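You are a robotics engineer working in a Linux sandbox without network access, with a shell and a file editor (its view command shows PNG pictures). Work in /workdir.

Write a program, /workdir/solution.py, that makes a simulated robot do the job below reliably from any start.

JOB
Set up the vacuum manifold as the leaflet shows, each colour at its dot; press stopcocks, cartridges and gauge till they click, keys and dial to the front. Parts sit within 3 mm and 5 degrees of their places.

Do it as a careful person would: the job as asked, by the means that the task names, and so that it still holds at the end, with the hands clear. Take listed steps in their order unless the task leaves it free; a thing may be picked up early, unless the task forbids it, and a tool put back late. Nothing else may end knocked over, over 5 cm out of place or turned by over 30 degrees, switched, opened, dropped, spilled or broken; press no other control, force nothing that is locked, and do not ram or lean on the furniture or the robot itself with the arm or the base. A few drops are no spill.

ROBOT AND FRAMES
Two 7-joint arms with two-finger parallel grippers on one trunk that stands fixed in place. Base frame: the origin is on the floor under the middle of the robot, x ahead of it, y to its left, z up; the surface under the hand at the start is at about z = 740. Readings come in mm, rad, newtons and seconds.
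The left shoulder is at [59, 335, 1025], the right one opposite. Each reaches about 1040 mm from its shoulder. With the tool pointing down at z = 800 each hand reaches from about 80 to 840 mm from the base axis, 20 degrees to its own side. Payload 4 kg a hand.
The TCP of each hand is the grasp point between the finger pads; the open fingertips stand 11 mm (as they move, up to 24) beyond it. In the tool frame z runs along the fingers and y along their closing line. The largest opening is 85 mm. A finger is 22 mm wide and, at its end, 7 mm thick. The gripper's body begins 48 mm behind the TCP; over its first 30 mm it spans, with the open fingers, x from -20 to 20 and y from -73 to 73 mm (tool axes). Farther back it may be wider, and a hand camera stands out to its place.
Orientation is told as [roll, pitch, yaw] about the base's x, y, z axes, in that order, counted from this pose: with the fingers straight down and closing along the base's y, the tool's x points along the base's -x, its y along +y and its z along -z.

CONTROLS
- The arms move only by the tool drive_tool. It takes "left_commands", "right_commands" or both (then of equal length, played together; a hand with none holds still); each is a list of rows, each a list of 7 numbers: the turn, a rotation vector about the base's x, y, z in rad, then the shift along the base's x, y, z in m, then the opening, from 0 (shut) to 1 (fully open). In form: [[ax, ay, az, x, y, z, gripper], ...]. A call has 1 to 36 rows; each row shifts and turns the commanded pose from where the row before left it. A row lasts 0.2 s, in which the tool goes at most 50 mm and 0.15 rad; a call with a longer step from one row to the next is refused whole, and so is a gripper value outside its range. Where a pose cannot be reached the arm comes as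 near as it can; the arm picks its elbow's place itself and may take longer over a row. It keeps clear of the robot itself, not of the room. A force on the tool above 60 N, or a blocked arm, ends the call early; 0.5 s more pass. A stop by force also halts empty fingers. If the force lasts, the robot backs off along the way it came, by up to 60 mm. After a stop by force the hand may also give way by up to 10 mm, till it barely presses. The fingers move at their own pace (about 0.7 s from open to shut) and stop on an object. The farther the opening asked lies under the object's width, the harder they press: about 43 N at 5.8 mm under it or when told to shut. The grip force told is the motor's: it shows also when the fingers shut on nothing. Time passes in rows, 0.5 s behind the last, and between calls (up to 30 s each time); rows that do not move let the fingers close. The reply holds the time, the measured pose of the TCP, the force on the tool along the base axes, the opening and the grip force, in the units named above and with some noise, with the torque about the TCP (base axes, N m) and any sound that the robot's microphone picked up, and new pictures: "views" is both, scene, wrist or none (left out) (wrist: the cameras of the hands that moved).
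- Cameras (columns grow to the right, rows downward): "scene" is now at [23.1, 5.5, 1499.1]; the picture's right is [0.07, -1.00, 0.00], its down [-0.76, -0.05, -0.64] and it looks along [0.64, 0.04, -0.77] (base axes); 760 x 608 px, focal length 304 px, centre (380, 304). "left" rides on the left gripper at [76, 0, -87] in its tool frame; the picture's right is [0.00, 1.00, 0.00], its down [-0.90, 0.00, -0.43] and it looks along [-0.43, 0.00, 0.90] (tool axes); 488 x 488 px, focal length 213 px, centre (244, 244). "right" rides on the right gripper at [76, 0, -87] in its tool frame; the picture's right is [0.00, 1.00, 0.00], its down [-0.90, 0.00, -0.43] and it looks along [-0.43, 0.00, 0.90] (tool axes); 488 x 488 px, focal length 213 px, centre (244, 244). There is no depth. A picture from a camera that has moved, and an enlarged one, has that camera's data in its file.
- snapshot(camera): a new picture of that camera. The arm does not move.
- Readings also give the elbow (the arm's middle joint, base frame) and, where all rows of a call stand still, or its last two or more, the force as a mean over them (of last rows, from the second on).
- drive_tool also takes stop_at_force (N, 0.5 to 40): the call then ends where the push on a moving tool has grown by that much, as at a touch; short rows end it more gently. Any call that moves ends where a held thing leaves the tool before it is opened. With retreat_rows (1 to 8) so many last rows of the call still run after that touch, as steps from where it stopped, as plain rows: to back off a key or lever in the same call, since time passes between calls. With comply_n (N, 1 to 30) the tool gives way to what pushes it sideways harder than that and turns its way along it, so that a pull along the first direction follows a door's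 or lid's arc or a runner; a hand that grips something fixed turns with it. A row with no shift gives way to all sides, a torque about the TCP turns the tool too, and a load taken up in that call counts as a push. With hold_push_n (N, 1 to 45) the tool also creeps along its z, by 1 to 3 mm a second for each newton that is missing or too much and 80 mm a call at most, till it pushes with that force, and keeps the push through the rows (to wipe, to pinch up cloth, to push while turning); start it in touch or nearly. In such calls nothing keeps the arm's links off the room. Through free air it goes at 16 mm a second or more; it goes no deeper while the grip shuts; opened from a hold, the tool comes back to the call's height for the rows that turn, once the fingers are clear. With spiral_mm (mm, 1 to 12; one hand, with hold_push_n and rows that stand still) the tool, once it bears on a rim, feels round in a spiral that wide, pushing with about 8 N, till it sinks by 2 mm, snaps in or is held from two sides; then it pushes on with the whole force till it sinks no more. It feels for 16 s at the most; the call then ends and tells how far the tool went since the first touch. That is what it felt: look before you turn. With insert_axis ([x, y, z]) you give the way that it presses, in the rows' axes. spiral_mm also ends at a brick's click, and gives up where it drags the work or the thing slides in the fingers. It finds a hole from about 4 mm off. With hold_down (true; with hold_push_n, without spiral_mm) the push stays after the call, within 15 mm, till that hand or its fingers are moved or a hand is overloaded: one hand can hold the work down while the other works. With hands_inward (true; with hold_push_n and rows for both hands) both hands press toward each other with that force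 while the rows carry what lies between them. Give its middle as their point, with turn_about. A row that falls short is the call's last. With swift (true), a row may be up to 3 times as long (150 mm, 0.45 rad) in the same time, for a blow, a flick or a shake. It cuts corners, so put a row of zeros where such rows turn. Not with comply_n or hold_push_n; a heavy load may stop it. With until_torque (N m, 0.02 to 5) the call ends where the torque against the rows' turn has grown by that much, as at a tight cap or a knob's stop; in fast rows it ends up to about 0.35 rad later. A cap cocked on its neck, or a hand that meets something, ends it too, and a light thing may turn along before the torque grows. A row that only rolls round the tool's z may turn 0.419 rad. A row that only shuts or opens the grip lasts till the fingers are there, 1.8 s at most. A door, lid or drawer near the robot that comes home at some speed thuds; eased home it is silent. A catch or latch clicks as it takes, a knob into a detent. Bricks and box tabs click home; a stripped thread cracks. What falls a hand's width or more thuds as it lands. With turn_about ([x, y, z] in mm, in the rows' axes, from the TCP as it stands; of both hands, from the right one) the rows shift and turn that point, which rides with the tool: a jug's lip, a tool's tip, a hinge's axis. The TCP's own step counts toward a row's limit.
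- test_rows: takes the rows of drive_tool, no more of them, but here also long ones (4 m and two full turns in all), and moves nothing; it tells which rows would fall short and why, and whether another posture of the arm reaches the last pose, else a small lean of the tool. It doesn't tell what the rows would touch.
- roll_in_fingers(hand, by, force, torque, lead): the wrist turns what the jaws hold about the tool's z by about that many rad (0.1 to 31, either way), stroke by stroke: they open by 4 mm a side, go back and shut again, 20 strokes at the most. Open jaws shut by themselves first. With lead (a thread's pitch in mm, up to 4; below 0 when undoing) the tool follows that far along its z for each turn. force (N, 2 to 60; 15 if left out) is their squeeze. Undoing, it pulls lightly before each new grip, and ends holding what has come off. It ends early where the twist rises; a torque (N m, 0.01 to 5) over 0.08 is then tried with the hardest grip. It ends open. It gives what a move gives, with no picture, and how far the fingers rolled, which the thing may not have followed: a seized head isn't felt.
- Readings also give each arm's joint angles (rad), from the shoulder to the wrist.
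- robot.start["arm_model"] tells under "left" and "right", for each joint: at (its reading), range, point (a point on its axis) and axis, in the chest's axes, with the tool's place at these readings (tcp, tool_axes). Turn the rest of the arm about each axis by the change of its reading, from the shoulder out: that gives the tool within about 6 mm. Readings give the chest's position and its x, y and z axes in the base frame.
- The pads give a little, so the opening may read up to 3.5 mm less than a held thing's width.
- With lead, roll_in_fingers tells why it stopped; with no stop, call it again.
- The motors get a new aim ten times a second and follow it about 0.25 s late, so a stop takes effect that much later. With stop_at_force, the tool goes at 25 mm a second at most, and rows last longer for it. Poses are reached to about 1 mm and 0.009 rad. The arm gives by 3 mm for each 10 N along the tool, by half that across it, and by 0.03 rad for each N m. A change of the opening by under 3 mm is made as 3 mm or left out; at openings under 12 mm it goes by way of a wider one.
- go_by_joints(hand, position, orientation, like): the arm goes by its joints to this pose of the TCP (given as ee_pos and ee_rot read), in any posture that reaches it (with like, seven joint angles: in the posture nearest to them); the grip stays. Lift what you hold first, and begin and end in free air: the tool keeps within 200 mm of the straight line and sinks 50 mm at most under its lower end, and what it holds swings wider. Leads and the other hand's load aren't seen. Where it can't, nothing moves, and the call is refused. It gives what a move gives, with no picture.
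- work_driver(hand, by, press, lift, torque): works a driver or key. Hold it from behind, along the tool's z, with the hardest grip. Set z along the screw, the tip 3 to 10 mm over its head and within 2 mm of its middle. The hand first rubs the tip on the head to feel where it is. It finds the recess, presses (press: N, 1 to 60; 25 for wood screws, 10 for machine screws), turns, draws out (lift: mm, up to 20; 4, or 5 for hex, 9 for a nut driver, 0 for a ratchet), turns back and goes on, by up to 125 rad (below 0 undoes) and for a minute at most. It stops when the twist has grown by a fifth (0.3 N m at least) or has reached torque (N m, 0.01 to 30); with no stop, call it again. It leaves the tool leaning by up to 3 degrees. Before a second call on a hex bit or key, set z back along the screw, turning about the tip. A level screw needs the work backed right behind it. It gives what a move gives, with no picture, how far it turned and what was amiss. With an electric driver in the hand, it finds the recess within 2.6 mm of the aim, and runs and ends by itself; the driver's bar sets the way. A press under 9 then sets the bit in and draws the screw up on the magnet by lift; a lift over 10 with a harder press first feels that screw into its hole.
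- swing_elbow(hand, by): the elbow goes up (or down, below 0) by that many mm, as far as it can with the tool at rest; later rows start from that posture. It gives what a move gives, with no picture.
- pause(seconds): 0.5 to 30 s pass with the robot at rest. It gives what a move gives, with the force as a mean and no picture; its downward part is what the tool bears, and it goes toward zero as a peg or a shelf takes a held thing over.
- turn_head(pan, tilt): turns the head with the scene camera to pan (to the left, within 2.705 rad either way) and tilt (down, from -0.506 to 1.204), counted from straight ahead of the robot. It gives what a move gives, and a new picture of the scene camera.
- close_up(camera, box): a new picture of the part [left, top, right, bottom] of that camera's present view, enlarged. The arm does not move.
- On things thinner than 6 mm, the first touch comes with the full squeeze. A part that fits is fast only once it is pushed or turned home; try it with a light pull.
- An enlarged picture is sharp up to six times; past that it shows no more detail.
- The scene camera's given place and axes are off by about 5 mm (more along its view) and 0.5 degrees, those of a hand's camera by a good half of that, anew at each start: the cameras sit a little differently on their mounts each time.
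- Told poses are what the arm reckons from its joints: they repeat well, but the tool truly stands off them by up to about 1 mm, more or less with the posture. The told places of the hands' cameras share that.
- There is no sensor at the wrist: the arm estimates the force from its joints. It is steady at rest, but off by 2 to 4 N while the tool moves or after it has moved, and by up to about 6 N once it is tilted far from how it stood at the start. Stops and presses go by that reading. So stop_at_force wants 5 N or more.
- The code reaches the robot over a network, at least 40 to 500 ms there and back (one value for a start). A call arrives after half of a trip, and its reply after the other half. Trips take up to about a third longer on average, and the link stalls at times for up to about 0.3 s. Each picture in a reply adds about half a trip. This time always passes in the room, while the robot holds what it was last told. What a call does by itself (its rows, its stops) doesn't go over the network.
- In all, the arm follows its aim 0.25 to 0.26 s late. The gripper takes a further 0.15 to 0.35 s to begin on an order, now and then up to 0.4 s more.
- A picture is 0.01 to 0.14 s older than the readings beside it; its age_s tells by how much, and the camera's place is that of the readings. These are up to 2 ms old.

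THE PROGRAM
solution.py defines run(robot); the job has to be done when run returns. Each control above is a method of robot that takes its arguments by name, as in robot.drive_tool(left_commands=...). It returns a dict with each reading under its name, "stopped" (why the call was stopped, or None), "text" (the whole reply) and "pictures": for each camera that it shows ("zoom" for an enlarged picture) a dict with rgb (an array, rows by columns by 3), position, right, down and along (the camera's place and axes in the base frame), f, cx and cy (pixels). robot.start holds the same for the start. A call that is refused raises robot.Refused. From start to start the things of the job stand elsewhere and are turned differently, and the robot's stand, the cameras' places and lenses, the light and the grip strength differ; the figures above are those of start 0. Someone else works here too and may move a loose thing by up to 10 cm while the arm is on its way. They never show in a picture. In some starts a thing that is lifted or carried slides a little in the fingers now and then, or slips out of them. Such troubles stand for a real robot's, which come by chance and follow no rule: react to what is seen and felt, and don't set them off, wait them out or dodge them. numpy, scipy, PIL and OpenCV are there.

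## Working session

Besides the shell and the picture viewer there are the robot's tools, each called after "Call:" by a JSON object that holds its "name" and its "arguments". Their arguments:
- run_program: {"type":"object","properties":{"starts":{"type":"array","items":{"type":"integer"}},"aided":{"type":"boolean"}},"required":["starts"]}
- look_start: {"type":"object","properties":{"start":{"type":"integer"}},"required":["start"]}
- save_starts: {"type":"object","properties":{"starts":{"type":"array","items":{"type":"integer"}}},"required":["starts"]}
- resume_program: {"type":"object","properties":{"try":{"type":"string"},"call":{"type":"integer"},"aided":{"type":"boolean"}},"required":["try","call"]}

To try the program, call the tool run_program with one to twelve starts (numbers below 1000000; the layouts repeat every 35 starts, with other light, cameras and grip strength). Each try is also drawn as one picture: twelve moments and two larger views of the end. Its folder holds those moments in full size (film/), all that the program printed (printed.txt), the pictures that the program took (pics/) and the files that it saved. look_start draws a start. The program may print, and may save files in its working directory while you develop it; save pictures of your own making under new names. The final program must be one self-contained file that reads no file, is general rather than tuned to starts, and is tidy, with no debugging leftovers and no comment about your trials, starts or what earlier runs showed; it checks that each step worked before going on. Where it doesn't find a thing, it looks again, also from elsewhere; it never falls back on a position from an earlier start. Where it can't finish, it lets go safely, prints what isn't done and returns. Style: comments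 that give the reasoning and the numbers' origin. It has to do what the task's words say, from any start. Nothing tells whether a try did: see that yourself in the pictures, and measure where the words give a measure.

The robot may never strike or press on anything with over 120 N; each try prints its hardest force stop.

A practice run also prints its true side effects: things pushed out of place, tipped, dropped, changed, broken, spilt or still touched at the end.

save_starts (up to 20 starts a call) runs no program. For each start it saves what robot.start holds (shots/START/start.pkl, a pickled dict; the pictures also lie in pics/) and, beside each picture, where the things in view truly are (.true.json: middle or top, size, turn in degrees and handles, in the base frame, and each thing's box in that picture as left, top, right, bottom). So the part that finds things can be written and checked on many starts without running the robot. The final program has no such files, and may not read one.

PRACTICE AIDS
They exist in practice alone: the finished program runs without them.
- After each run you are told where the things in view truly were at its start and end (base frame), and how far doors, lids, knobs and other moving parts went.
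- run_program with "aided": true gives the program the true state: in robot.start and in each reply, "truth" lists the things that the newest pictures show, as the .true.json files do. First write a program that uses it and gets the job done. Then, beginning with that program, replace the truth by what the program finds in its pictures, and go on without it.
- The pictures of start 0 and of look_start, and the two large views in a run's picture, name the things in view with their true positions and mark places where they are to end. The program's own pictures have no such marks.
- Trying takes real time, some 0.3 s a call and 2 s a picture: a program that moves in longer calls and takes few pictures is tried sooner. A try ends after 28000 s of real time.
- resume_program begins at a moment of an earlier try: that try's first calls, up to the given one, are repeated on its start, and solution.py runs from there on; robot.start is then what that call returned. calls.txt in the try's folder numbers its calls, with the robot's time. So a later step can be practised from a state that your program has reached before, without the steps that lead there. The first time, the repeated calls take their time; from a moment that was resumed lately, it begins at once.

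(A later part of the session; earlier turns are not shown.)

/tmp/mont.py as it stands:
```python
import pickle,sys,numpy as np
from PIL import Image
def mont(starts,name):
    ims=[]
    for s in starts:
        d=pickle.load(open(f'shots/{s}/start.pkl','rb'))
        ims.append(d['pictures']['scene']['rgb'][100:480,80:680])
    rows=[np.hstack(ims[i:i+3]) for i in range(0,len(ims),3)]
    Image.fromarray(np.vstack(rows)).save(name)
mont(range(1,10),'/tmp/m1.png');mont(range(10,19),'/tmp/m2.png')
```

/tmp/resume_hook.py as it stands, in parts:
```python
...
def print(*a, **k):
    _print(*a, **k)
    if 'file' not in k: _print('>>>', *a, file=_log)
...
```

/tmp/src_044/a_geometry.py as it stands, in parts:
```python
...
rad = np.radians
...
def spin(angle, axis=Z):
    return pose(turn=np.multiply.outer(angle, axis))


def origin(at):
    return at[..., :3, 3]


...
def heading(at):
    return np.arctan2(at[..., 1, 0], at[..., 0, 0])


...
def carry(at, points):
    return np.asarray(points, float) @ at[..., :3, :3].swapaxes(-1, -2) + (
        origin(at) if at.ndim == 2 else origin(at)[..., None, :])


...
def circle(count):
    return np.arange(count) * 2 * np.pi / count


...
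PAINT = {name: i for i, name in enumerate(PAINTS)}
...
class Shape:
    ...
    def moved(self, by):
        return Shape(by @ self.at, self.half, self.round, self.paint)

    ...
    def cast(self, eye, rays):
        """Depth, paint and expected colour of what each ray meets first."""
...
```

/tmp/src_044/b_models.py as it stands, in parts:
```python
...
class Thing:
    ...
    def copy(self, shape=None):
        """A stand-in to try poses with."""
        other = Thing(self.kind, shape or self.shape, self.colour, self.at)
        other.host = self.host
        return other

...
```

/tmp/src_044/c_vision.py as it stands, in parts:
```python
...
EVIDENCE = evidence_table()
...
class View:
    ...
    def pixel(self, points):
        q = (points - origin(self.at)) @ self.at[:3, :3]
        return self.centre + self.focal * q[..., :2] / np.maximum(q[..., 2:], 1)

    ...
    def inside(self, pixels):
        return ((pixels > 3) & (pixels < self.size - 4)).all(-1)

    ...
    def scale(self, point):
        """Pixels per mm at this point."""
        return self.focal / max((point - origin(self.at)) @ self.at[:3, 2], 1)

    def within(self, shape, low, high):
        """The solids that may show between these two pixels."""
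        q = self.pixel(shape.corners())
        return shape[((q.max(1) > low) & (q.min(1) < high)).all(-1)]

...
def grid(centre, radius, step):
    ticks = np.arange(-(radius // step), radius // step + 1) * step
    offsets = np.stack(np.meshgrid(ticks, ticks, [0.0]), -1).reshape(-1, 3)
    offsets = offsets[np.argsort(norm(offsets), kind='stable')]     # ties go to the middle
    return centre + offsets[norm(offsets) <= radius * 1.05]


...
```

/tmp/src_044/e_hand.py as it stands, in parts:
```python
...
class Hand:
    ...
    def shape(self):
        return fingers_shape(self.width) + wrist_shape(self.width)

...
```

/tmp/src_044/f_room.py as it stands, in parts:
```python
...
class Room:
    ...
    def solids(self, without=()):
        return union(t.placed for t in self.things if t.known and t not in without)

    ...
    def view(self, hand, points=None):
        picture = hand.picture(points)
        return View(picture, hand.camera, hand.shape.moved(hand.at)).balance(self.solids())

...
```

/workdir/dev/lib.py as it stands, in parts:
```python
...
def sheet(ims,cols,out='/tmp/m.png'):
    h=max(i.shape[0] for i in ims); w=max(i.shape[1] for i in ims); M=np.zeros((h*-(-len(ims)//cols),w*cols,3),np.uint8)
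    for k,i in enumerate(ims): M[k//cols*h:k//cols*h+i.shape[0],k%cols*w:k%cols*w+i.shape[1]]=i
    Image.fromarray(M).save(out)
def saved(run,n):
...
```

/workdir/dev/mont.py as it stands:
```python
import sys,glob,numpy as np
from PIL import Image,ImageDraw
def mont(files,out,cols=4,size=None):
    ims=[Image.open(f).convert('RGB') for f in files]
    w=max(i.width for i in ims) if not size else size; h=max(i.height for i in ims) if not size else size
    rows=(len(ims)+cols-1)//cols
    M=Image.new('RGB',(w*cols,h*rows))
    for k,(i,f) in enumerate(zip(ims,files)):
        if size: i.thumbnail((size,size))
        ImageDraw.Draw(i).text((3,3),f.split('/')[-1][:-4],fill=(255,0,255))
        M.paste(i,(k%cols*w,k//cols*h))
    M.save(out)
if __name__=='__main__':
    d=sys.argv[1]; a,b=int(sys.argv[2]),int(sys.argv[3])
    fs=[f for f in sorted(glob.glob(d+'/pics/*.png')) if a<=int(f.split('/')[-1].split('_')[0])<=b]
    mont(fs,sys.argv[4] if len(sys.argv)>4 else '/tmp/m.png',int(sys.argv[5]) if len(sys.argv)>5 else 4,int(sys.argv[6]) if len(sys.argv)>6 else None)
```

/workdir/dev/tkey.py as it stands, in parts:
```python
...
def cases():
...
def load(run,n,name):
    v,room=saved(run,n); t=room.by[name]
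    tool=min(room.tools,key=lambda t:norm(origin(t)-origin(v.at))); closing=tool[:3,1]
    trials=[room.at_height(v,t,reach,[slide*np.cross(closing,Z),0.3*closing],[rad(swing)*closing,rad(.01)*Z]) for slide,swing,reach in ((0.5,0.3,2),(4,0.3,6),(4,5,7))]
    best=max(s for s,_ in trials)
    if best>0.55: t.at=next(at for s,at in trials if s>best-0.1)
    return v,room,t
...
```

```bash
cd /workdir && sed -n 947,981p runs/044_start45/log.txt | cut -c1-170; cat dev/ov.py; cat dev/lib.py; python3 dev/ov.py 044_start45 373 381 387 412 418 && echo ok
```

```text
419 t709 l drive 1 [-5.   0.3 -1.4] at [580.0, 97.7, 884.7] F [-0.8, -1.0, 1.4] w 13.6 35.7
420 t711 l drive 12 [  0.    0.  -21.2] at [580.3, 97.5, 880.7] F [-1.3, -1.0, 2.2] w 13.6 36.0 stopped in row 7 (left hand): the force on the tool changed by as much as 
== wiggle cpu89
421 t715 l drive 18 [  0.   0. -12.] at [580.4, 97.6, 875.1] F [-6.0, 2.0, 12.2] w 13.2 36.4 q [0.272, 0.707, -0.241, 1.438, 0.192, 0.901, -0.045] heard: snap
422 t716 l drive 1 [0.  0.  6.4] at [580.4, 97.6, 875.1] F [-2.3, 0.1, 1.8] w 13.2 35.1
423 t718 l drive 1 [0. 0. 0.] at [580.4, 97.6, 875.1] F [-2.5, 0.0, 1.2] w 18.0 0.1
424 t719 l drive 3 [ 0.   0.  35.3] at [580.3, 98.0, 910.6] F [-1.2, -0.6, -1.3] w 18.0 0.1
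== check black stopcock cpu89
425 t721 l drive 8 [-2.  49.7  3.3] at [578.1, 147.1, 914.0] F [-1.9, 0.7, 2.4] w 18.0 0.1
426 close_up {'camera': 'left', 'box': [238, 121, 400, 283]}
   fit plate q0.67 d [ 1.5 -0.3 -0.1] [ 0.   0.  -0.3] at [586.1 145.1 818.9] -91.8 | err [ 1.1  0.1 -0. ] yaw 0 tilt 0/0
   search plate 21 0.41 [589.5 144.4 819. ]
   fit plate q0.64 d [-3.5  0.8 -0.1] [0.  0.  2.7] at [586.  145.2 818.9] -91.7 | err [ 1.   0.2 -0.1] yaw 0 tilt 0/0
   fit black stopcock q0.94 d [-0.4 -0.  -0.1] [-0.  -0.2 -8. ] at [584.1  97.3 837.9] -99.8 
   fit black stopcock q0.88 d [-0.5 -0.1 -0.4] [-0.1  5.6  3.4] at [584.   97.2 837.6] -88.3 
   fit black stopcock q0.87 d [-0.5 -0.1 -0.3] [-5.2  2.6  3.3] at [584.1  97.3 837.7] -88.4 
   fit black stopcock q0.87 d [-0.5 -0.  -0.2] [-5.2 -3.2  3.2] at [584.1  97.3 837.8] -88.5 
   fit black stopcock q0.87 d [-0.5 -0.1 -0.1] [-0.1 -6.2  3.2] at [584.1  97.3 837.9] -88.6 
   fit black stopcock q0.93 d [-0.4 -0.1 -0.1] [ 4.7 -3.7 -8.1] at [584.1  97.3 837.9] -99.9 
   fit black stopcock q0.95 d [-0.4 -0.1 -0.1] [ 5.3  2.2 -8.1] at [584.1  97.2 837.9] -99.9 
427 t727 l drive 23 [ 1.4  0.4 -0.1] at [579.9, 147.5, 914.0] F [-1.9, -0.1, 1.2] w 18.0 0.0 q [-0.091, 0.621, -0.653, 1.621, 0.515, 0.794, 1.433]
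428 t729 l swing 1 [0 0 0] at [579.9, 147.5, 914.2] F [-0.9, -0.4, 1.0] w 18.0 0.1
429 close_up {'camera': 'left', 'box': [151, 107, 313, 269]}
   fit plate q0.60 d [-0.7 -1.8 -0. ] [ 0.   0.  -0.1] at [585.4 143.4 819. ] -91.9 | err [ 0.4 -1.6  0. ] yaw 0 tilt 0/0
   search plate 21 0.39 [588.1 143.1 819. ]
   fit plate q0.62 d [-2.7  0.3 -0. ] [0.  0.  1.4] at [585.4 143.4 819. ] -91.9 | err [ 0.4 -1.6  0. ] yaw 0 tilt 0/0
   fit black stopcock q0.72 d [ 0.1  0.2 -0.3] [ 0.5  0.9 -7.8] at [583.9  95.8 837.7] -99.6 
   fit black stopcock q0.72 d [ 0.3 -0.  -0.1] [ 0.8  6.4 -8. ] at [584.1  95.6 837.9] -99.9 
   fit black stopcock q0.50 d [ 0.3  0.3 -0.5] [-4.4  3.5  6.9] at [584.1  95.9 837.5] -85.0 
   fit black stopcock q0.53 d [-0.   0.5 -0.9] [-3.9 -1.   1.5] at [583.8  96.1 837.1] -90.5 
   fit black stopcock q0.72 d [ 0.1  0.2 -0.6] [ 0.  -4.6 -7.7] at [583.9  95.9 837.4] -99.5 
   fit black stopcock q0.71 d [ 0.1  0.1 -0.4] [ 5.2 -2.5 -8. ] at [584.   95.7 837.6] -99.8 
   fit black stopcock q0.72 d [ 0.2 -0.1 -0.2] [ 5.5  3.  -8.1] at [584.1  95.6 837.8] -99.9 
   check 1.41
== install blue stopcock cpu91
import sys,glob
sys.path.insert(0,'/workdir/dev')
from mont import mont
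import os
if os.path.exists("/tmp/m.png"): os.remove("/tmp/m.png")
d=glob.glob(f'/workdir/runs/{sys.argv[1]}*')[0]
fs=[(glob.glob(f'{d}/ov/{int(n):03d}.jpg')+glob.glob(f'{d}/pics/{int(n):03d}_*.png'))[0] for n in sys.argv[2:]]
mont(fs,'/tmp/m.png',min(4,len(fs)),488)
import sys,glob
sys.path.insert(0,'/workdir/dev')
for f in sorted(glob.glob('/workdir/src/*.py')): exec(compile(open(f).read(),f,'exec'))
from PIL import Image
np.set_printoptions(precision=2,suppress=True,linewidth=200)
def toolpose(r,h): return pose(r[h+'_ee_pos'],Rotation.from_euler('xyz',r[h+'_ee_rot']).as_rotvec())@spin(np.pi,Y)
def handshape(r,h): w=r[h+'_grip_width']; return (fingers_shape(w)+wrist_shape(w)).moved(toolpose(r,h))
LAB=RGB.copy(); LAB[PAINT['glass']]=(0,255,255); LAB[PAINT['grey']]=(150,150,200); LAB[PAINT['any']]=(255,0,255); LAB[PAINT['white']]=255; LAB[PAINT['black']]=0
def drawn(view,things,scale=1,others=None):
    im=cv2.resize(np.clip(view.rgb,0,255).astype(np.uint8),None,fx=scale,fy=scale,interpolation=cv2.INTER_CUBIC)
    for t in things:
        if not t.known: continue
        rest=union([view.blind]+[u.placed for u in things if u is not t and u.known])
        P=carry(t.at,edges(view,t,rest,3).points)
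        for p in view.pixel(P): cv2.circle(im,tuple(np.round((p+.5)*scale-.5).astype(int)),1,(255,0,255),-1)
    return im
def sheet(ims,cols,out='/tmp/m.png'):
    h=max(i.shape[0] for i in ims); w=max(i.shape[1] for i in ims); M=np.zeros((h*-(-len(ims)//cols),w*cols,3),np.uint8)
    for k,i in enumerate(ims): M[k//cols*h:k//cols*h+i.shape[0],k%cols*w:k%cols*w+i.shape[1]]=i
    Image.fromarray(M).save(out)
def saved(run,n):
    "the view and the room as they were at call n of a run"
    import pickle
    d=pickle.load(open(glob.glob(f'/workdir/runs/{run}*/ov/{n:03d}.pkl')[0],'rb'))
    class Rb: Refused=Exception; start=pickle.load(open('/workdir/shots/0/start.pkl','rb'))
    room=Room(Link(Rb)); cam=Camera(3,.3); cam.mount,cam.gain=d['mount'],d['gain']
    for t,(at,h) in zip(room.things,d['things']): t.found=at is not None and at[2,3]>0; t.at=np.eye(4) if at is None else at; t.host=None if h is None else room.things[h]
    room.tools=d['tools']; room.table=d.get('table',np.array([(170,-540),(960,800.)])); room.by={t.name:t for t in room.things}
    return View(dict(d['picture'],rgb=cv2.imdecode(d['picture']['rgb'],1)),cam,Shape(*d['blind'])).balance(room.solids()),room
ok
```

View /tmp/m.png

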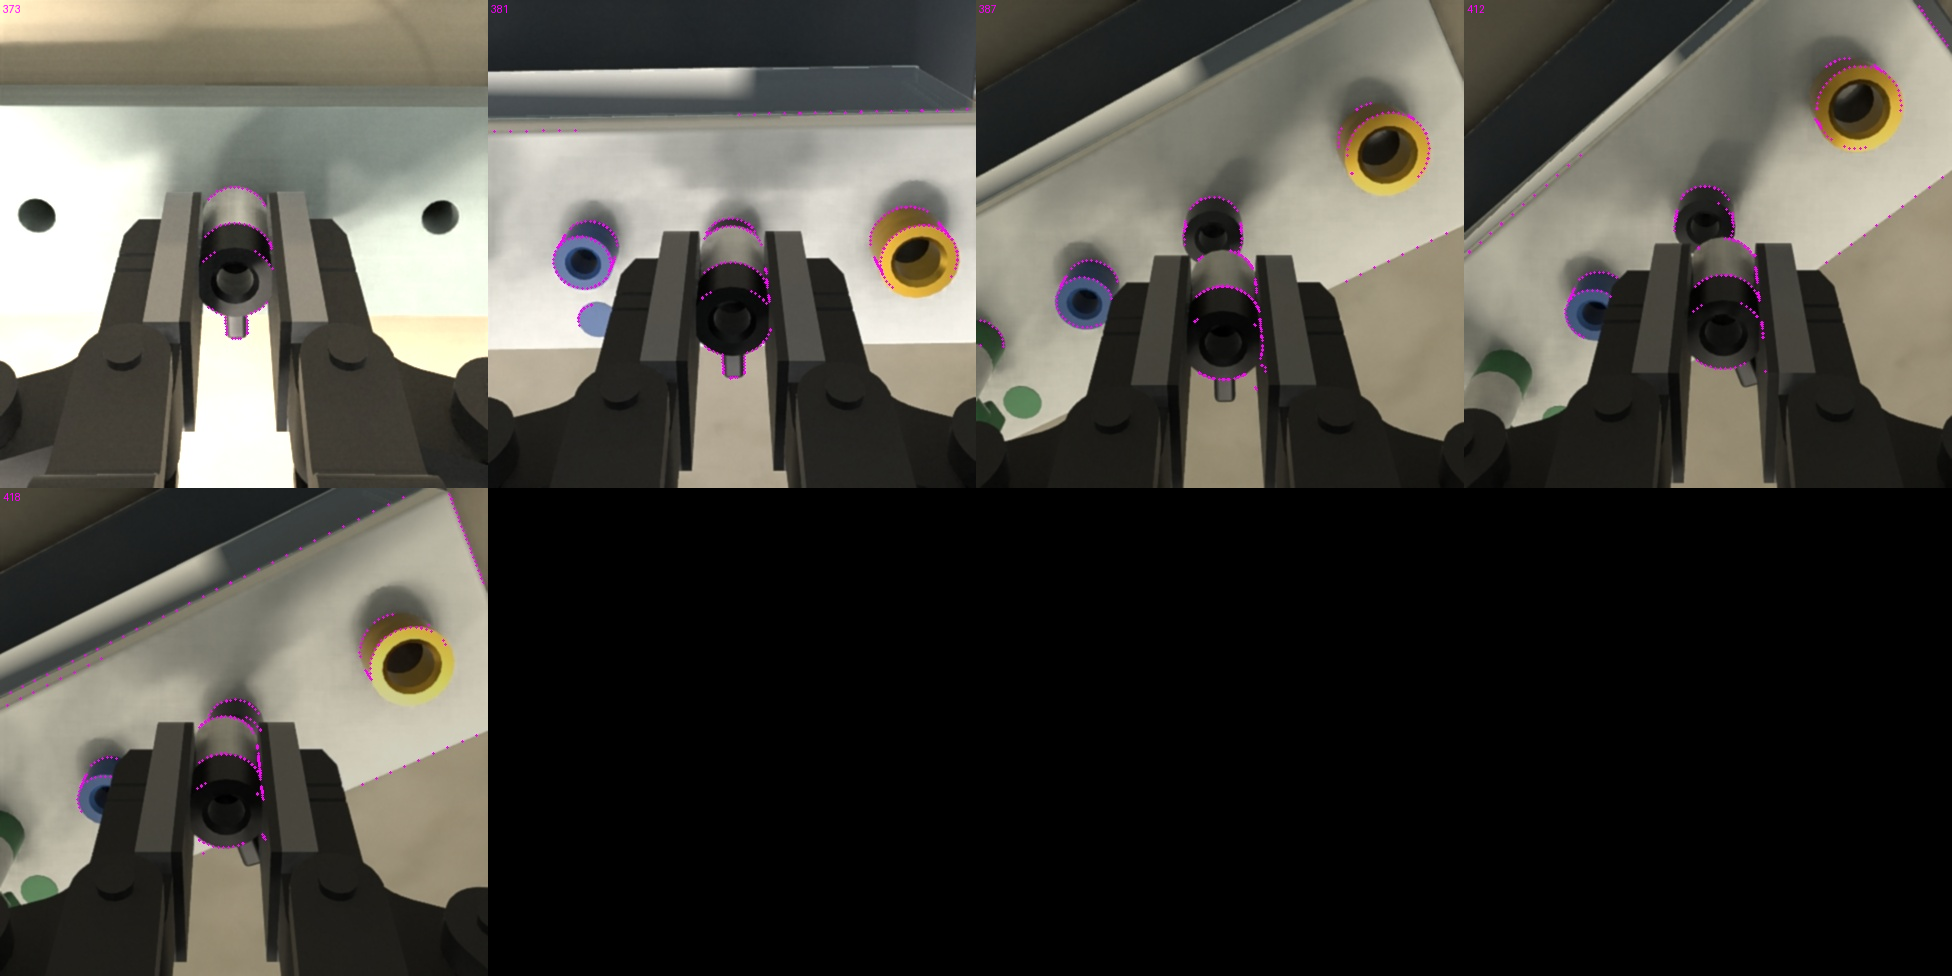

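```bash
cd /workdir && cat src/c_vision.py; cat dev/tkey.py
```

```text
# -------------------------------------------------------------------- vision
# Things are first found by their colours (search), then measured by their edges (fit).

def evidence_table():
    """How much a pixel's label speaks for (+1) or against (-1) the paint expected there."""
    table = 2 * np.eye(len(PAINT)) - 1
    for paint, label, worth in (
            ('brass', 'yellow', 1), ('blue', 'slate', -0.5), ('frost', 'glass', 1),
            ('frost', 'grey', 0.5), ('frost', 'white', 0), ('frost', 'table', -0.5),
            ('glass', 'grey', 0.5), ('glass', 'white', 0), ('white', 'glass', 0.5),
            ('white', 'grey', 0.2), ('grey', 'glass', 0.5), ('grey', 'slate', 0.5),
            ('black', 'slate', 0.7), ('black', 'grey', -0.5), ('slate', 'black', 0.7),
            ('slate', 'grey', 0.4), ('slate', 'glass', 0), ('hand', 'black', 1),
            ('hand', 'slate', 1), ('hole', 'black', 1), ('hole', 'slate', 1)):
        table[PAINT[paint], PAINT[label]] = worth
    table[PAINT['any']] = table[:, PAINT['any']] = 0
    return table.astype(np.float32)


EVIDENCE = evidence_table()


def classify(rgb):
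    """Labels each pixel. Ratios of channels are used, since shade leaves them alone."""
    r, g, b = np.moveaxis(np.log(cv2.GaussianBlur(rgb, (0, 0), 0.8) + 8), -1, 0)
    redder, bluer = r - g, b - g
    hue = np.degrees(np.arctan2(bluer + 0.04, redder))
    vivid = np.hypot(redder, bluer + 0.04) > 0.33      # the table has 0.16, the paints 0.7 up
    cool = bluer - redder + 0.25                       # table 0, glass 0.1, racks 0.25, blue 0.7 up
    light = np.exp(g) - 8
    rules = (('red', vivid & (abs(hue) < 45)), ('yellow', vivid & (abs(hue + 80) <= 35)),
             ('green', vivid & (abs(hue + 150) < 35)), ('blue', (cool > 0.58) & (hue > 90)),
             ('table', (cool < 0.055) & (light > 50)), ('black', light < 50),
             ('slate', light < 88), ('white', light > 168), ('glass', cool < 0.18))
    return np.select([rule for _, rule in rules], [PAINT[name] for name, _ in rules],
                     PAINT['grey']).astype(np.uint8)


class Camera:
    """What is known of a camera beyond its told place: its mount's error and colour cast."""

    def __init__(self, shift, turn):
        self.doubt = np.diag([shift] * 3 + [rad(turn)] * 3)
        self.mount = np.eye(4)
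        self.gain = np.ones(3)


class View:
    """One picture. `blind` is the part of the robot that may stand in it."""

    def __init__(self, picture, camera, blind):
        self.camera, self.blind = camera, blind
        self.raw = cv2.GaussianBlur(np.asarray(picture['rgb'], np.float32), (0, 0), 0.8)
        self.size = np.array(self.raw.shape[1::-1])
        axes = np.array([picture['right'], picture['down'], picture['along']]).T
        self.told = pose(picture['position'], Rotation.from_matrix(axes).as_rotvec())
        self.focal = float(picture['f'])
        self.centre = np.array([picture['cx'], picture['cy']], float) - 0.5
        self.rgb = self.labels = None

    @property
    def at(self):
        return self.told @ self.camera.mount

    def pixel(self, points):
        q = (points - origin(self.at)) @ self.at[:3, :3]
        return self.centre + self.focal * q[..., :2] / np.maximum(q[..., 2:], 1)

    def rays(self, pixels):
        q = (pixels - self.centre) / self.focal
        return unit(np.concatenate([q, np.ones_like(q[..., :1])], -1)) @ self.at[:3, :3].T

    def on_level(self, pixels, z):
        rays = self.rays(pixels)
        return origin(self.at) + rays * (z - self.at[2, 3]) / np.minimum(rays[..., 2:], -1e-3)

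    def inside(self, pixels):
        return ((pixels > 3) & (pixels < self.size - 4)).all(-1)

    def shows(self, thing):
        """Whether the thing can be measured here. A vial seen along its axis is all but invisible,
        and from close by the chamber shows one end only, through its own glass."""
        sight = thing.middle - origin(self.at)
        if thing.kind == 'vial' and abs(unit(sight) @ thing.at[:3, 2]) > np.cos(rad(18)):
            return False
        return self.inside(self.pixel(thing.middle)) and (thing.kind != 'chamber' or norm(sight) > 180)

    def scale(self, point):
        """Pixels per mm at this point."""
        return self.focal / max((point - origin(self.at)) @ self.at[:3, 2], 1)

    def within(self, shape, low, high):
        """The solids that may show between these two pixels."""
        q = self.pixel(shape.corners())
        return shape[((q.max(1) > low) & (q.min(1) < high)).all(-1)]

    def balance(self, scene):
        """Takes out exposure and colour cast, by the table and the white things in view."""
        q = np.stack(np.meshgrid(*np.linspace(4, self.size - 5, 36).T), -1).reshape(-1, 2)
        _, paint, expected = (scene + self.blind).cast(origin(self.at), self.rays(q))
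        seen = self.raw[q[:, 1].astype(int), q[:, 0].astype(int)] + 1
        table = (paint == PAINT['table']) & in_area(self.on_level(q, TABLE_Z), WORK_AREA)
        white = (paint == PAINT['white']) & (expected[:, 1] > 190)
        for known in (table, table | white):
            if known.sum() > 100:
                self.camera.gain = np.median(expected[known] / seen[known], 0)
                break
        self.rgb = self.raw * self.camera.gain.astype(np.float32)
        self.labels = classify(self.rgb)
        return self

    def unexplained(self, known):
        """The labels, with all wiped that the known solids account for."""
        labels = np.pad(self.labels[1:-1, 1:-1], 1, constant_values=PAINT['any'])
        known = self.within(known + self.blind, 0, self.size)
        for paint in np.unique(known.paint):
            cover = np.zeros_like(labels)
            for corners in known[known.paint == paint].corners():
                if ((corners - origin(self.at)) @ self.at[:3, 2]).min() > 5:
                    hull = cv2.convexHull(self.pixel(corners).astype(np.int32))
                    cv2.fillConvexPoly(cover, hull, 1)
            cover = cv2.dilate(cover, np.ones((5, 5), np.uint8)) > 0
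            if paint != PAINT['hand']:
                cover &= (EVIDENCE[paint] > 0)[labels]
            labels[cover] = PAINT['any']
        return labels


WORK_AREA = np.array([(300, -450), (960, 680)])     # what the hands can serve well


def in_area(points, area, inset=0):
    return ((points[..., :2] > area[0] + inset) & (points[..., :2] < area[1] - inset)).all(-1)


def table_area(view):
    """The near right and far left corners of the table top, as far as the hands reach. It is the
    largest patch of its colour, and stands square to the robot."""
    points = np.stack(np.meshgrid(np.arange(100, 1300, 5), np.arange(-800, 1000, 5), [TABLE_Z]), -1)[:, :, 0]
    labels = cv2.remap(view.labels, view.pixel(points).astype(np.float32), None, cv2.INTER_NEAREST,
                       borderValue=PAINT['any'])
    mask = cv2.morphologyEx(np.uint8(labels == PAINT['table']), cv2.MORPH_OPEN, np.ones((5, 5)))
    _, patches = cv2.connectedComponents(mask, connectivity=4)
    top = points[patches == np.bincount(patches[patches > 0], minlength=1).argmax(), :2]
    # A hundredth of the top is left out on each side, against stray pixels; that is 10 to 15 mm.
    low, high = np.percentile(top, (1, 99), axis=0) + [[-10], [10]]
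    return np.array([np.minimum(low, WORK_AREA[0]), (WORK_AREA[1, 0], max(high[1], WORK_AREA[1, 1]))])


def template(view, thing, at):
    """Points on what shows of the thing and on the table round it, with their paints.
    Each paint has the same say; but a part's own colour has as much as all the others, and a
    big thing's small colour marks share one."""
    shape, eye = thing.shape.moved(at), origin(view.at)
    rng = np.random.default_rng(0)
    solid = np.resize(np.flatnonzero(shape.paint != PAINT['hole']), 900)
    aims, luck = rng.uniform(-1, 1, (900, 3)), rng.random(900)
    # A third of the aims stray up to 7 mm outside, and some of those past a long thing's ends.
    aims[:, 0] = np.where((luck < 0.05) & (shape.half[solid, 0] > 100), np.sign(aims[:, 0]), aims[:, 0])
    aims *= shape.half[solid] + 7 * (luck[:, None] < 0.35)
    aims = carry(shape.at[solid], aims[:, None])[:, 0]
    rays = unit(aims - eye)
    depth, paint, _ = shape.cast(eye, rays)
    depth = np.where(np.isfinite(depth), depth, (TABLE_Z - eye[2]) / np.minimum(rays[:, 2], -1e-3))
    mute = [PAINT['any'], PAINT['hole']] + [PAINT['table']] * (thing.host is not None)
    own, marks = PAINT.get(thing.colour), [PAINT[colour] for colour in COLOURS[:4]]
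    group = np.where(np.isin(paint, marks) & (paint != own), -1, paint)
    kinds = [p for p in np.unique(group) if (group == p).sum() > 5 and p not in mute]
    if own in kinds and len(kinds) > 1:
        kinds = [p for other in kinds if other != own for p in (own, other)]
    # The paints take turns, so that the first few points already tell a lot.
    pools = {p: itertools.cycle(np.flatnonzero(group == p)) for p in kinds}
    order = np.array([next(pools[p]) for p in itertools.islice(itertools.cycle(kinds), 140)], int)
    return (eye + rays * depth[:, None])[order] - origin(at), paint[order]


def matches(view, labels, thing, stances, places, slack=0):
    """The best of all stances (poses), each shifted to all places, as (score, pose), best first.
    A score runs from -1 to 1 and is 0 for what is hidden. A paint may show `slack` mm off its
    place. Most places are dropped after a few points."""
    paints = np.unique([*thing.shape.paint, PAINT['table']])
    reach = np.ones((2 * int(slack * view.scale(places.mean(0))) + 1,) * 2, np.uint8)
    worth = np.array([cv2.dilate(EVIDENCE[paint][labels], reach) for paint in paints])
    results = []
    for stance in stances:
        points, paint = template(view, thing, pose(places.mean(0)) @ stance)
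        layer = np.searchsorted(paints, paint)
        spots, total = places + origin(stance), np.zeros(len(places))
        for a, b in ((0, 10), (10, 26), (26, 60), (60, None)):
            keep = np.argsort(-total, kind='stable')[:max(len(total) // 6, 60) if a else None]
            spots, total = spots[keep], total[keep]
            q = np.clip(np.rint(view.pixel(spots[:, None] + points[a:b])), 0, view.size - 1).astype(int)
            total += worth[layer[a:b], q[..., 1], q[..., 0]].sum(1)
        results += zip(total / max(len(points), 1), pose(spots) @ attitude(stance))
    return sorted(results, key=lambda result: -result[0])


def search(view, labels, thing, stances, places, step):
    """The best (score, pose), for places `step` mm apart. The five best matches that differ
    are gone over again more finely."""
    leads = []
    for _, at in matches(view, labels, thing, stances, places, 0.8 * step):
        if len(leads) < 5 and all(norm(origin(at) - origin(lead)) > 15 or
                                  norm(rotvec(at @ inv(lead))) > 0.3 for lead in leads):
            leads.append(at)
    turns = spin(rad(sorted(np.arange(-6, 7, 1.5), key=abs) if not thing.small else [0]))
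    return max((matches(view, labels, thing, turns @ attitude(at), grid(origin(at), 2 * step, 1))[0]
                for at in leads), key=lambda result: result[0])


def grid(centre, radius, step):
    ticks = np.arange(-(radius // step), radius // step + 1) * step
    offsets = np.stack(np.meshgrid(ticks, ticks, [0.0]), -1).reshape(-1, 3)
    offsets = offsets[np.argsort(norm(offsets), kind='stable')]     # ties go to the middle
    return centre + offsets[norm(offsets) <= radius * 1.05]


# Points of a thing's model, the normals (in the camera's frame) of the planes through the eye in
# which they were seen, their worth, and the worth of all that were looked for.
Sighting = namedtuple('Sighting', 'view thing points normals worth sought')


def edges(view, thing, others, span):
    """Looks for the thing's edges within `span` pixels of where they are expected."""
    eye, shape, scale = origin(view.at), thing.placed, view.scale(origin(thing.at))
    points, ways, curves = shape.outline(eye, 4 / scale)
    q = view.pixel(points)
    points, ways, curves, q = (a[view.inside(q)] for a in (points, ways, curves, q))
    if not len(q):
        return Sighting(view, thing, points, points, np.zeros(0), 0)
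    along = unit(view.pixel(points + 0.01 * ways) - q)
    across = along[:, ::-1] * (-1, 1)
    # An edge counts if nothing hides it and its two sides should differ in colour.
    scene = shape + view.within(others + view.blind, q.min(0) - 2, q.max(0) + 2)
    depth, paint, colour = (np.split(a, 2) for a in scene.cast(
        eye, view.rays(np.vstack([q + 1.5 * across, q - 1.5 * across]))))
    contrast = colour[0] - colour[1]
    bulge = np.sqrt(3 * curves / scale) / np.maximum(norm(np.cross(ways, unit(points - eye))), 0.1)
    use = ((np.minimum(*depth) > norm(points - eye) - 1 - 5 / scale - bulge) & (norm(contrast) > 10)
           & ~np.isin(paint, [PAINT['any'], PAINT['hand']]).any(0))
    # Glass bends and mirrors what is behind it: of such things only a band's edges, and a flat
    # pane's against the table, are quite as modelled.
    plain = (np.isin(paint, PAINT.get(thing.colour)).any(0)
             | np.isin(paint, [PAINT['table'], PAINT['glass']]).all(0))
    worth = use * np.where(plain | (thing.kind not in ('vial', 'chamber')), 1, 0.15)
    # Points on parallel edges err alike, so each direction counts as 20 readings at the most.
    direction = abs(ways @ thing.at[:3, :3]).argmax(1)
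    worth *= 20 / np.maximum(np.bincount(direction, worth, 3), 20)[direction]
    points, q, along, across, contrast, worth = (
        a[use] for a in (points, q, along, across, contrast, worth))
    if not len(q):
        return Sighting(view, thing, points, points, worth, 0)
    steps = np.arange(-span - 1, span + 2)
    line = q[:, None] + steps[:, None] * across[:, None]
    profile = sum(cv2.remap(view.rgb, (line + k * along[:, None]).astype(np.float32), None,
                            cv2.INTER_LINEAR, borderMode=cv2.BORDER_REPLICATE)
                  for k in (-1.2, 0, 1.2)) / 3
    slope = np.gradient(dot(profile, unit(contrast)[:, None]), axis=1)[:, 1:-1]
    before, here, after = slope[:, :-2], slope[:, 1:-1], slope[:, 2:]
    merit = np.where((here >= before) & (here >= after), np.sqrt(np.maximum(here, 0)), 0)
    pick = np.arange(len(q)), (merit * np.exp(-(steps[2:-2] / span) ** 2 / 0.72)).argmax(1)
    before, here, after = before[pick], here[pick], after[pick]
    offset = steps[2:-2][pick[1]] + np.clip(
        0.5 * (before - after) / np.minimum(before - 2 * here + after, -1e-6), -0.5, 0.5)
    seen = (merit[pick] > 0) & (here > np.maximum(1, 0.04 * norm(contrast)))
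    q = q + offset[:, None] * across
    normals = unit(np.cross(view.rays(q), view.rays(q + along)))
    return Sighting(view, thing, carry(inv(thing.at), points[seen]), normals[seen] @ view.at[:3, :3],
                    worth[seen], worth.sum())


def freedom(at, slides, turns, about=None):
    """The small motions open to a thing, as columns in its own frame; each is given in the
    room's axes, as long as it is likely to be."""
    lever = np.zeros(3) if about is None else origin(at) - about
    columns = [(s, np.zeros(3)) for s in slides] + [(np.cross(w, lever), w) for w in turns]
    return (np.array(columns, float) @ at[:3, :3]).reshape(-1, 6).T


def fit(views, loose, others, spans, cameras=(), leads=()):
    """Moves the loose things ({thing: freedom}) and the cameras' mounts till the models' edges
    lie on the pictures'. Each round looks for them anew, but the first may be given as `leads`.
    Gives for each thing the share of its edges found within 1.5 pixels."""
    motions = {**loose, **{camera: camera.doubt for camera in cameras}}
    ends = np.cumsum([0] + [m.shape[1] for m in motions.values()])
    cells = {key: slice(a, b) for key, a, b in zip(motions, ends, ends[1:])}
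    starts = {key: key.at if key in loose else key.mount for key in motions}
    state = np.zeros(ends[-1])
    for span in spans:
        sightings, leads = leads or [
            edges(view, thing, union([others] + [t.placed for t in loose if t is not thing]), span)
            for view, thing in itertools.product(views, loose)], ()
        for _ in range(4):
            # Gauss-Newton with Cauchy weights; a reading is good to a sixth of the span.
            stiffness, pull = np.eye(len(state)), -state
            tally = {thing: np.zeros(2) for thing in loose}
            for view, thing, points, normals, worth, sought in sightings:
                link = inv(view.at) @ thing.at
                seen = carry(link, points)
                normals = normals * (view.focal / np.maximum(seen[:, 2:], 1))
                miss, own = dot(seen, normals), normals @ link[:3, :3]
                slopes = np.zeros((len(miss), len(state)))
                slopes[:, cells[thing]] = np.c_[own, np.cross(points, own)] @ loose[thing]
                if view.camera in cells:
                    slopes[:, cells[view.camera]] = -np.c_[
                        normals, np.cross(seen, normals)] @ view.camera.doubt
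                weight = worth / ((span / 6) ** 2 + miss ** 2)
                stiffness += slopes.T * weight @ slopes
                pull = pull - slopes.T @ (weight * miss)
                tally[thing] += worth[abs(miss) < 1.5].sum(), sought
            state = state + np.linalg.solve(stiffness, pull)
            for key, motion in motions.items():
                moved = starts[key] @ pose(*np.split(motion @ state[cells[key]], 2))
                setattr(key, 'at' if key in loose else 'mount', moved)
    return {thing: found / max(sought, 10) for thing, (found, sought) in tally.items()}

import sys,re,glob,pickle,os; sys.path.insert(0,'/workdir/dev'); from lib import *
def cases():
    out=[]
    for f in sorted(glob.glob('/workdir/runs/04[0-9]_start*/log.txt'))+sorted(glob.glob('/workdir/runs/038_start*/log.txt')):
        L=[l for l in open(f).read().split('\n') if 'fit key' not in l and 'search' not in l]; run=f.split('/')[3]
        for i,l in enumerate(L[:-4]):
            ms=[re.match(r'   fit (\w+ stopcock) q(\d\.\d+).*at \[[^\]]*\] (\S+) ',x) for x in L[i:i+3]]
            if all(ms) and not L[i+3].startswith('   fit') and 'stopcock' not in L[i-1]:
                j=i
                while 'close_up' not in L[j]: j-=1
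                m=re.search(r'yaw (\S+)',l); out.append((run,int(L[j].split()[0]),ms[0][1],m and float(ms[0][3])-float(m[1])))
    return out
def load(run,n,name):
    v,room=saved(run,n); t=room.by[name]
    tool=min(room.tools,key=lambda t:norm(origin(t)-origin(v.at))); closing=tool[:3,1]
    trials=[room.at_height(v,t,reach,[slide*np.cross(closing,Z),0.3*closing],[rad(swing)*closing,rad(.01)*Z]) for slide,swing,reach in ((0.5,0.3,2),(4,0.3,6),(4,5,7))]
    best=max(s for s,_ in trials)
    if best>0.55: t.at=next(at for s,at in trials if s>best-0.1)
    return v,room,t
if __name__=='__main__':
  if len(sys.argv)>1: exec(open(sys.argv[1]).read())
  bad=0
  for run,n,name,true in cases():
    v,room,t=load(run,n,name); home=t.at
    ref=np.degrees(heading(home)) if true is None else true
    errs=[]
    for off in (0,-11,20):
        start=home@spin(rad(ref+off)-heading(home)); t.at=start
        at=room.find_key(v,t,start,rad(32)); errs.append(np.degrees(wrapped(heading(at)-rad(ref))))
    s=carry(inv(home),origin(v.at)); bad+=(abs(np.array(errs))>3.5).sum()
    print(run[:3],run[9:],n,name[:5],'behind %3.0f'%np.degrees(np.arcsin(unit(s)[1])),'T' if true is not None else ' ',np.round(errs).astype(int),round(getattr(room,'info',0),1),'!' if max(map(abs,errs))>3.5 else '')
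  print('bad',bad)
```

```bash
cd /workdir && cat > /tmp/t1.py <<'EOF'
import sys; sys.path.insert(0,'/workdir/dev'); from lib import *
ims=[]
for n in (367,381,387,418):
    v,room=saved('044_start45',n); t=room.by['black stopcock']
    c=v.pixel(carry(t.at,(0,-6,20))).astype(int); r=110
    def crop(a): 
        a=np.pad(a,((r,r),(r,r),(0,0))); return cv2.resize(a[c[1]:c[1]+2*r,c[0]:c[0]+2*r],None,fx=2,fy=2,interpolation=cv2.INTER_NEAREST)
    ims.append((crop(np.clip(v.rgb,0,255).astype(np.uint8)),crop(LAB[v.labels].astype(np.uint8))))
    k=v.pixel(carry(t.at,(0,-14,24.8))).astype(int); print(n,v.rgb[k[1],k[0]], v.rgb[k[1]+25,k[0]], v.camera.gain)
sheet([a for a,b in ims]+[b for a,b in ims],4)
EOF
python3 /tmp/t1.py
```

```text
367 [149.61 157.37 144.47] [172.31 163.43 136.01] [1.22 1.23 1.24]
381 [108.94 105.53 104.34] [184.11 171.1  151.84] [1.06 1.06 1.1 ]
387 [48.45 45.47 37.86] [55.41 52.54 42.41] [0.9  0.9  0.87]
418 [22.44 21.46 19.36] [152.95 143.02 118.84] [0.82 0.81 0.79]
```

View /tmp/m.png

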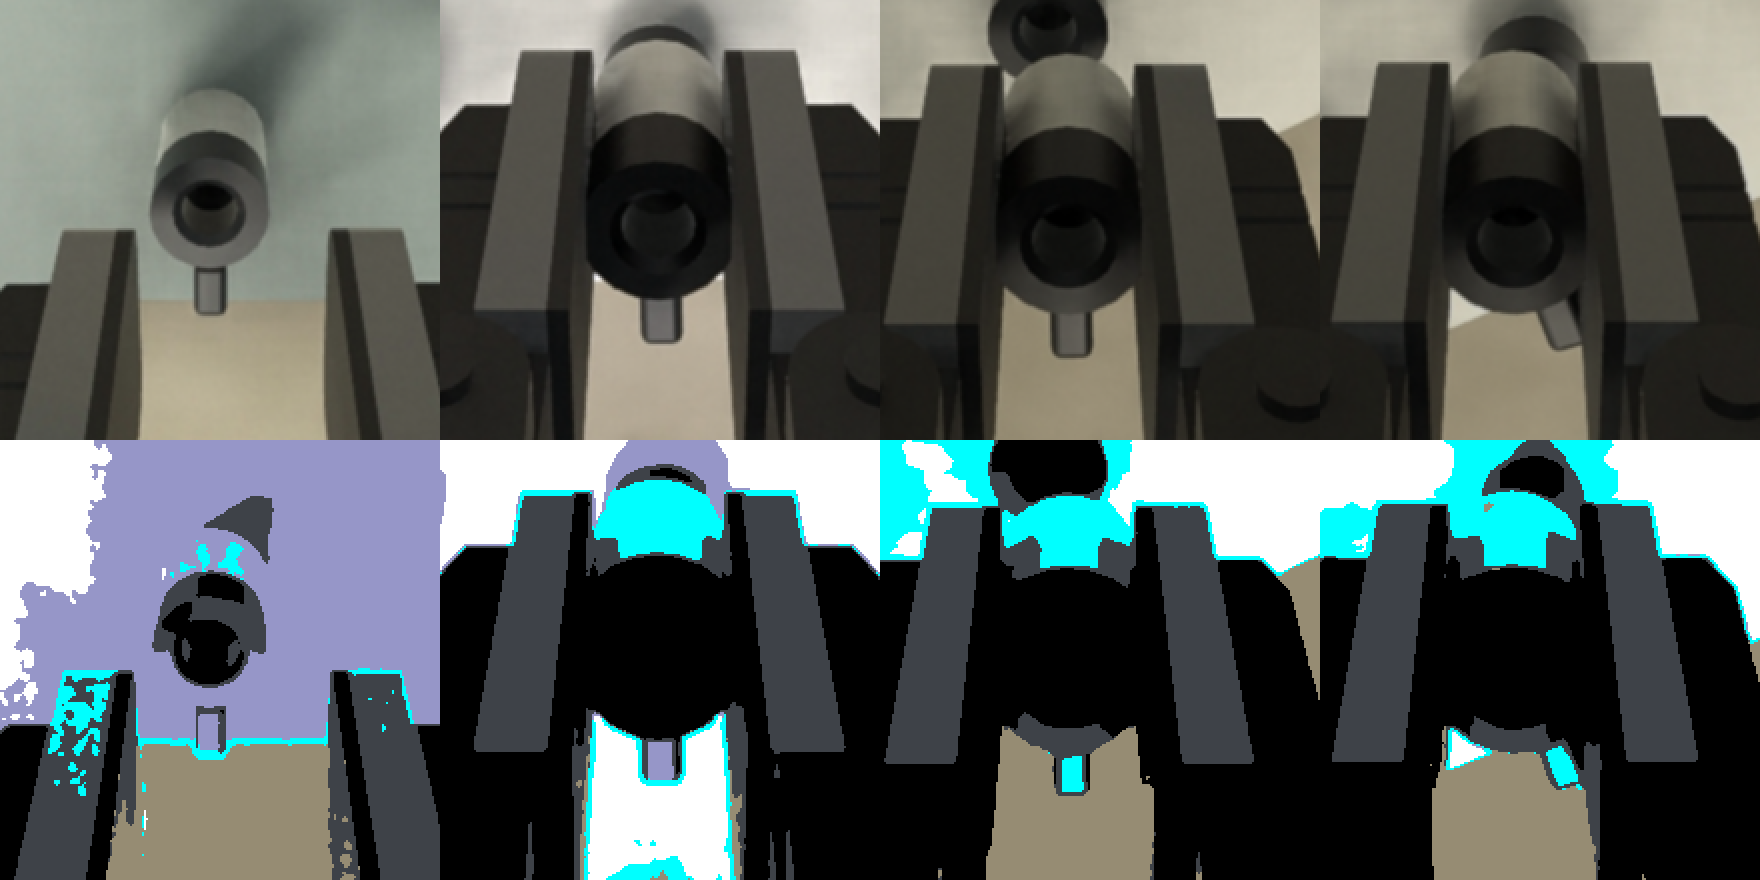

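```bash
cd /workdir && cat > /tmp/t2.py <<'EOF'
import sys; sys.path.insert(0,'/workdir/dev'); from tkey import *
ims=[]
for n in (381,387,412,418):
    v,room,t=load('044_start45',n,'black stopcock'); at=t.at; self=room; view=v; stopcock=t; within=rad(32)
    eye, middle, key = origin(view.at), carry(at, 17 * Z), stopcock.shape[-2:]
    q = view.pixel(middle) + grid(0 * Z, 21, 0.4)[:, :2] * view.scale(middle)
    q = np.rint(q[view.inside(q)]).astype(int)
    rays, label = view.rays(q), view.labels[q[:, 1], q[:, 0]]
    others = self.solids([stopcock]) + view.blind + stopcock.shape[:-2].moved(at)
    depth, paint, _ = view.within(others, q.min(0), q.max(0)).cast(eye, rays)
    worth = 0.4 ** 2 * (EVIDENCE[PAINT[stopcock.colour], label] - EVIDENCE[paint, label]) / 2
    turns = np.arange(-within, within + 0.01, rad(2))
    areas = np.array([worth @ (key.moved(at @ spin(turn)).cast(eye, rays)[0] < depth) for turn in turns])
    print(n, areas.round(1))
    im=np.clip(v.rgb,0,255).astype(np.uint8); im2=im.copy()
    for p,c in zip(q,paint): cv2.circle(im2,tuple(p.tolist()),1,LAB[c].tolist(),-1)
    ims+=[im,im2]
sheet(ims,4)
EOF
python3 /tmp/t2.py
```

```text
381 [-0.1 -0.1 -0.1 -0.1 -0.1 -0.1 -0.1 -0.1  0.   0.9  2.   2.6  3.1  3.6  4.2  5.7  7.2  6.8  5.6  5.   4.3  3.8  3.2  1.9  0.6  2.5  5.9  9.   9.   8.9  8.9  8.9  8.6]
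387 [ -3.3   1.4   4.9   4.9  -0.4  -3.2  -6.5  -9.8 -13.3 -16.6 -20.7 -20.2 -14.9  -8.3  -1.9   1.1   3.8   7.    9.8  11.5  12.5  13.1  12.8  12.3  11.8  10.7   9.8   9.    8.6   7.8   7.4   6.6   6.2]
412 [-9.8 -6.5 -3.3  0.7  6.2 11.8 16.4 19.3 19.8 19.9 19.7 19.  17.  15.  13.1 11.2  9.4  7.5  6.7  5.8  5.1  4.6  4.3  4.   3.8  3.4  3.4  3.4  3.4  3.4  3.2  3.2  3. ]
418 [-17.9 -18.4 -18.2 -17.1 -17.  -15.9 -13.2 -10.   -7.3  -4.4  -0.5   4.7   9.8  14.9  17.5  19.9  19.6  19.1  19.   17.9  15.6  13.4  11.    9.7   8.3   6.7   5.6   4.6   3.8   3.4   3.    2.9   2.6]
```

View /tmp/m.png

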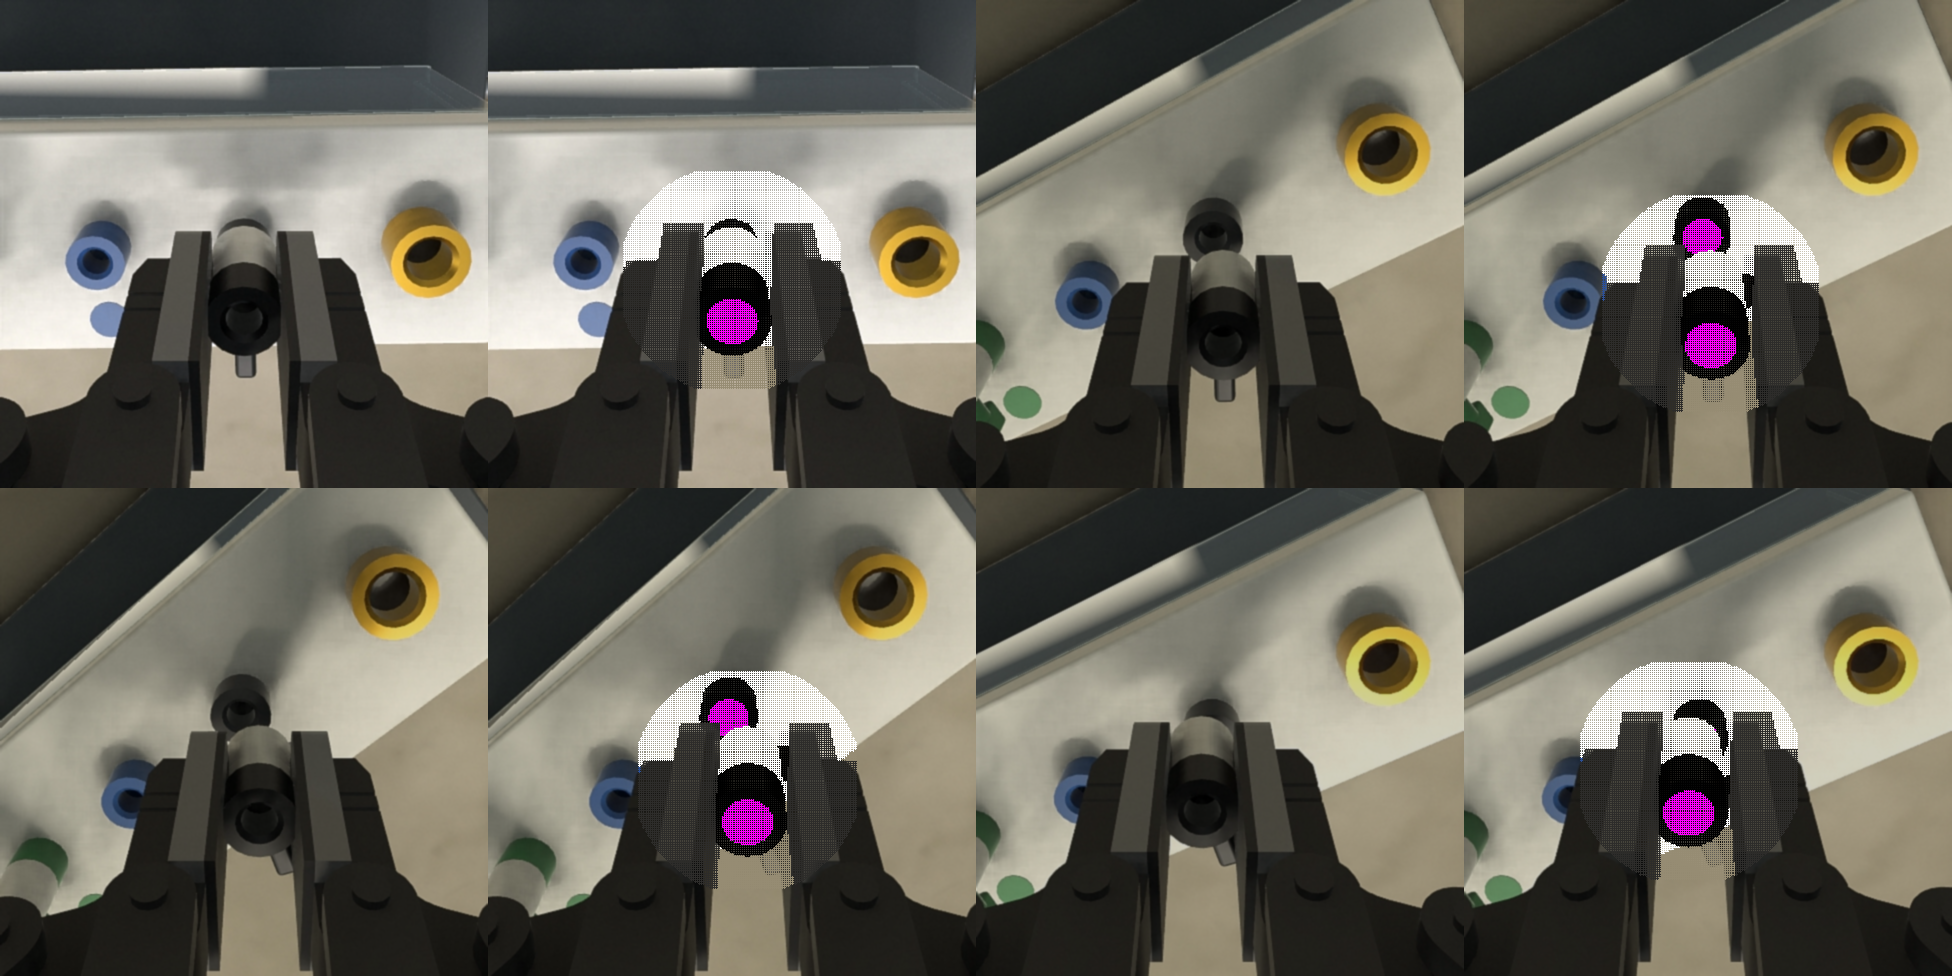

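```bash
cd /workdir && cat > /tmp/mk.py <<'EOF'
import sys,pickle; sys.path.insert(0,'/workdir/dev'); from tkey import *
out=[]
for run,n,name,true in cases():
    try: v,room,t=load(run,n,name)
    except Exception as e: print('skip',run,n,e); continue
    at=t.at; eye=origin(v.at); middle=carry(at,17*Z)
    out.append((run,n,name,true,at))
print(len(out)); pickle.dump(out,open('/tmp/keycases.pkl','wb'))
print([(c[0],c[1],c[3],round(np.degrees(heading(c[4])),1)) for c in out if c[0]=='044_start45' and 'black' in c[2]])
print(sum('black' in c[2] for c in out), sum(c[3] is not None for c in out))
EOF
time python3 /tmp/mk.py
```

```text
230
[('044_start45', 381, None, np.float64(-91.8)), ('044_start45', 387, None, np.float64(-91.4)), ('044_start45', 412, None, np.float64(-91.5)), ('044_start45', 418, None, np.float64(-91.6))]
41 189
real	0m32.801s
user	0m31.789s
sys	0m1.126s
```

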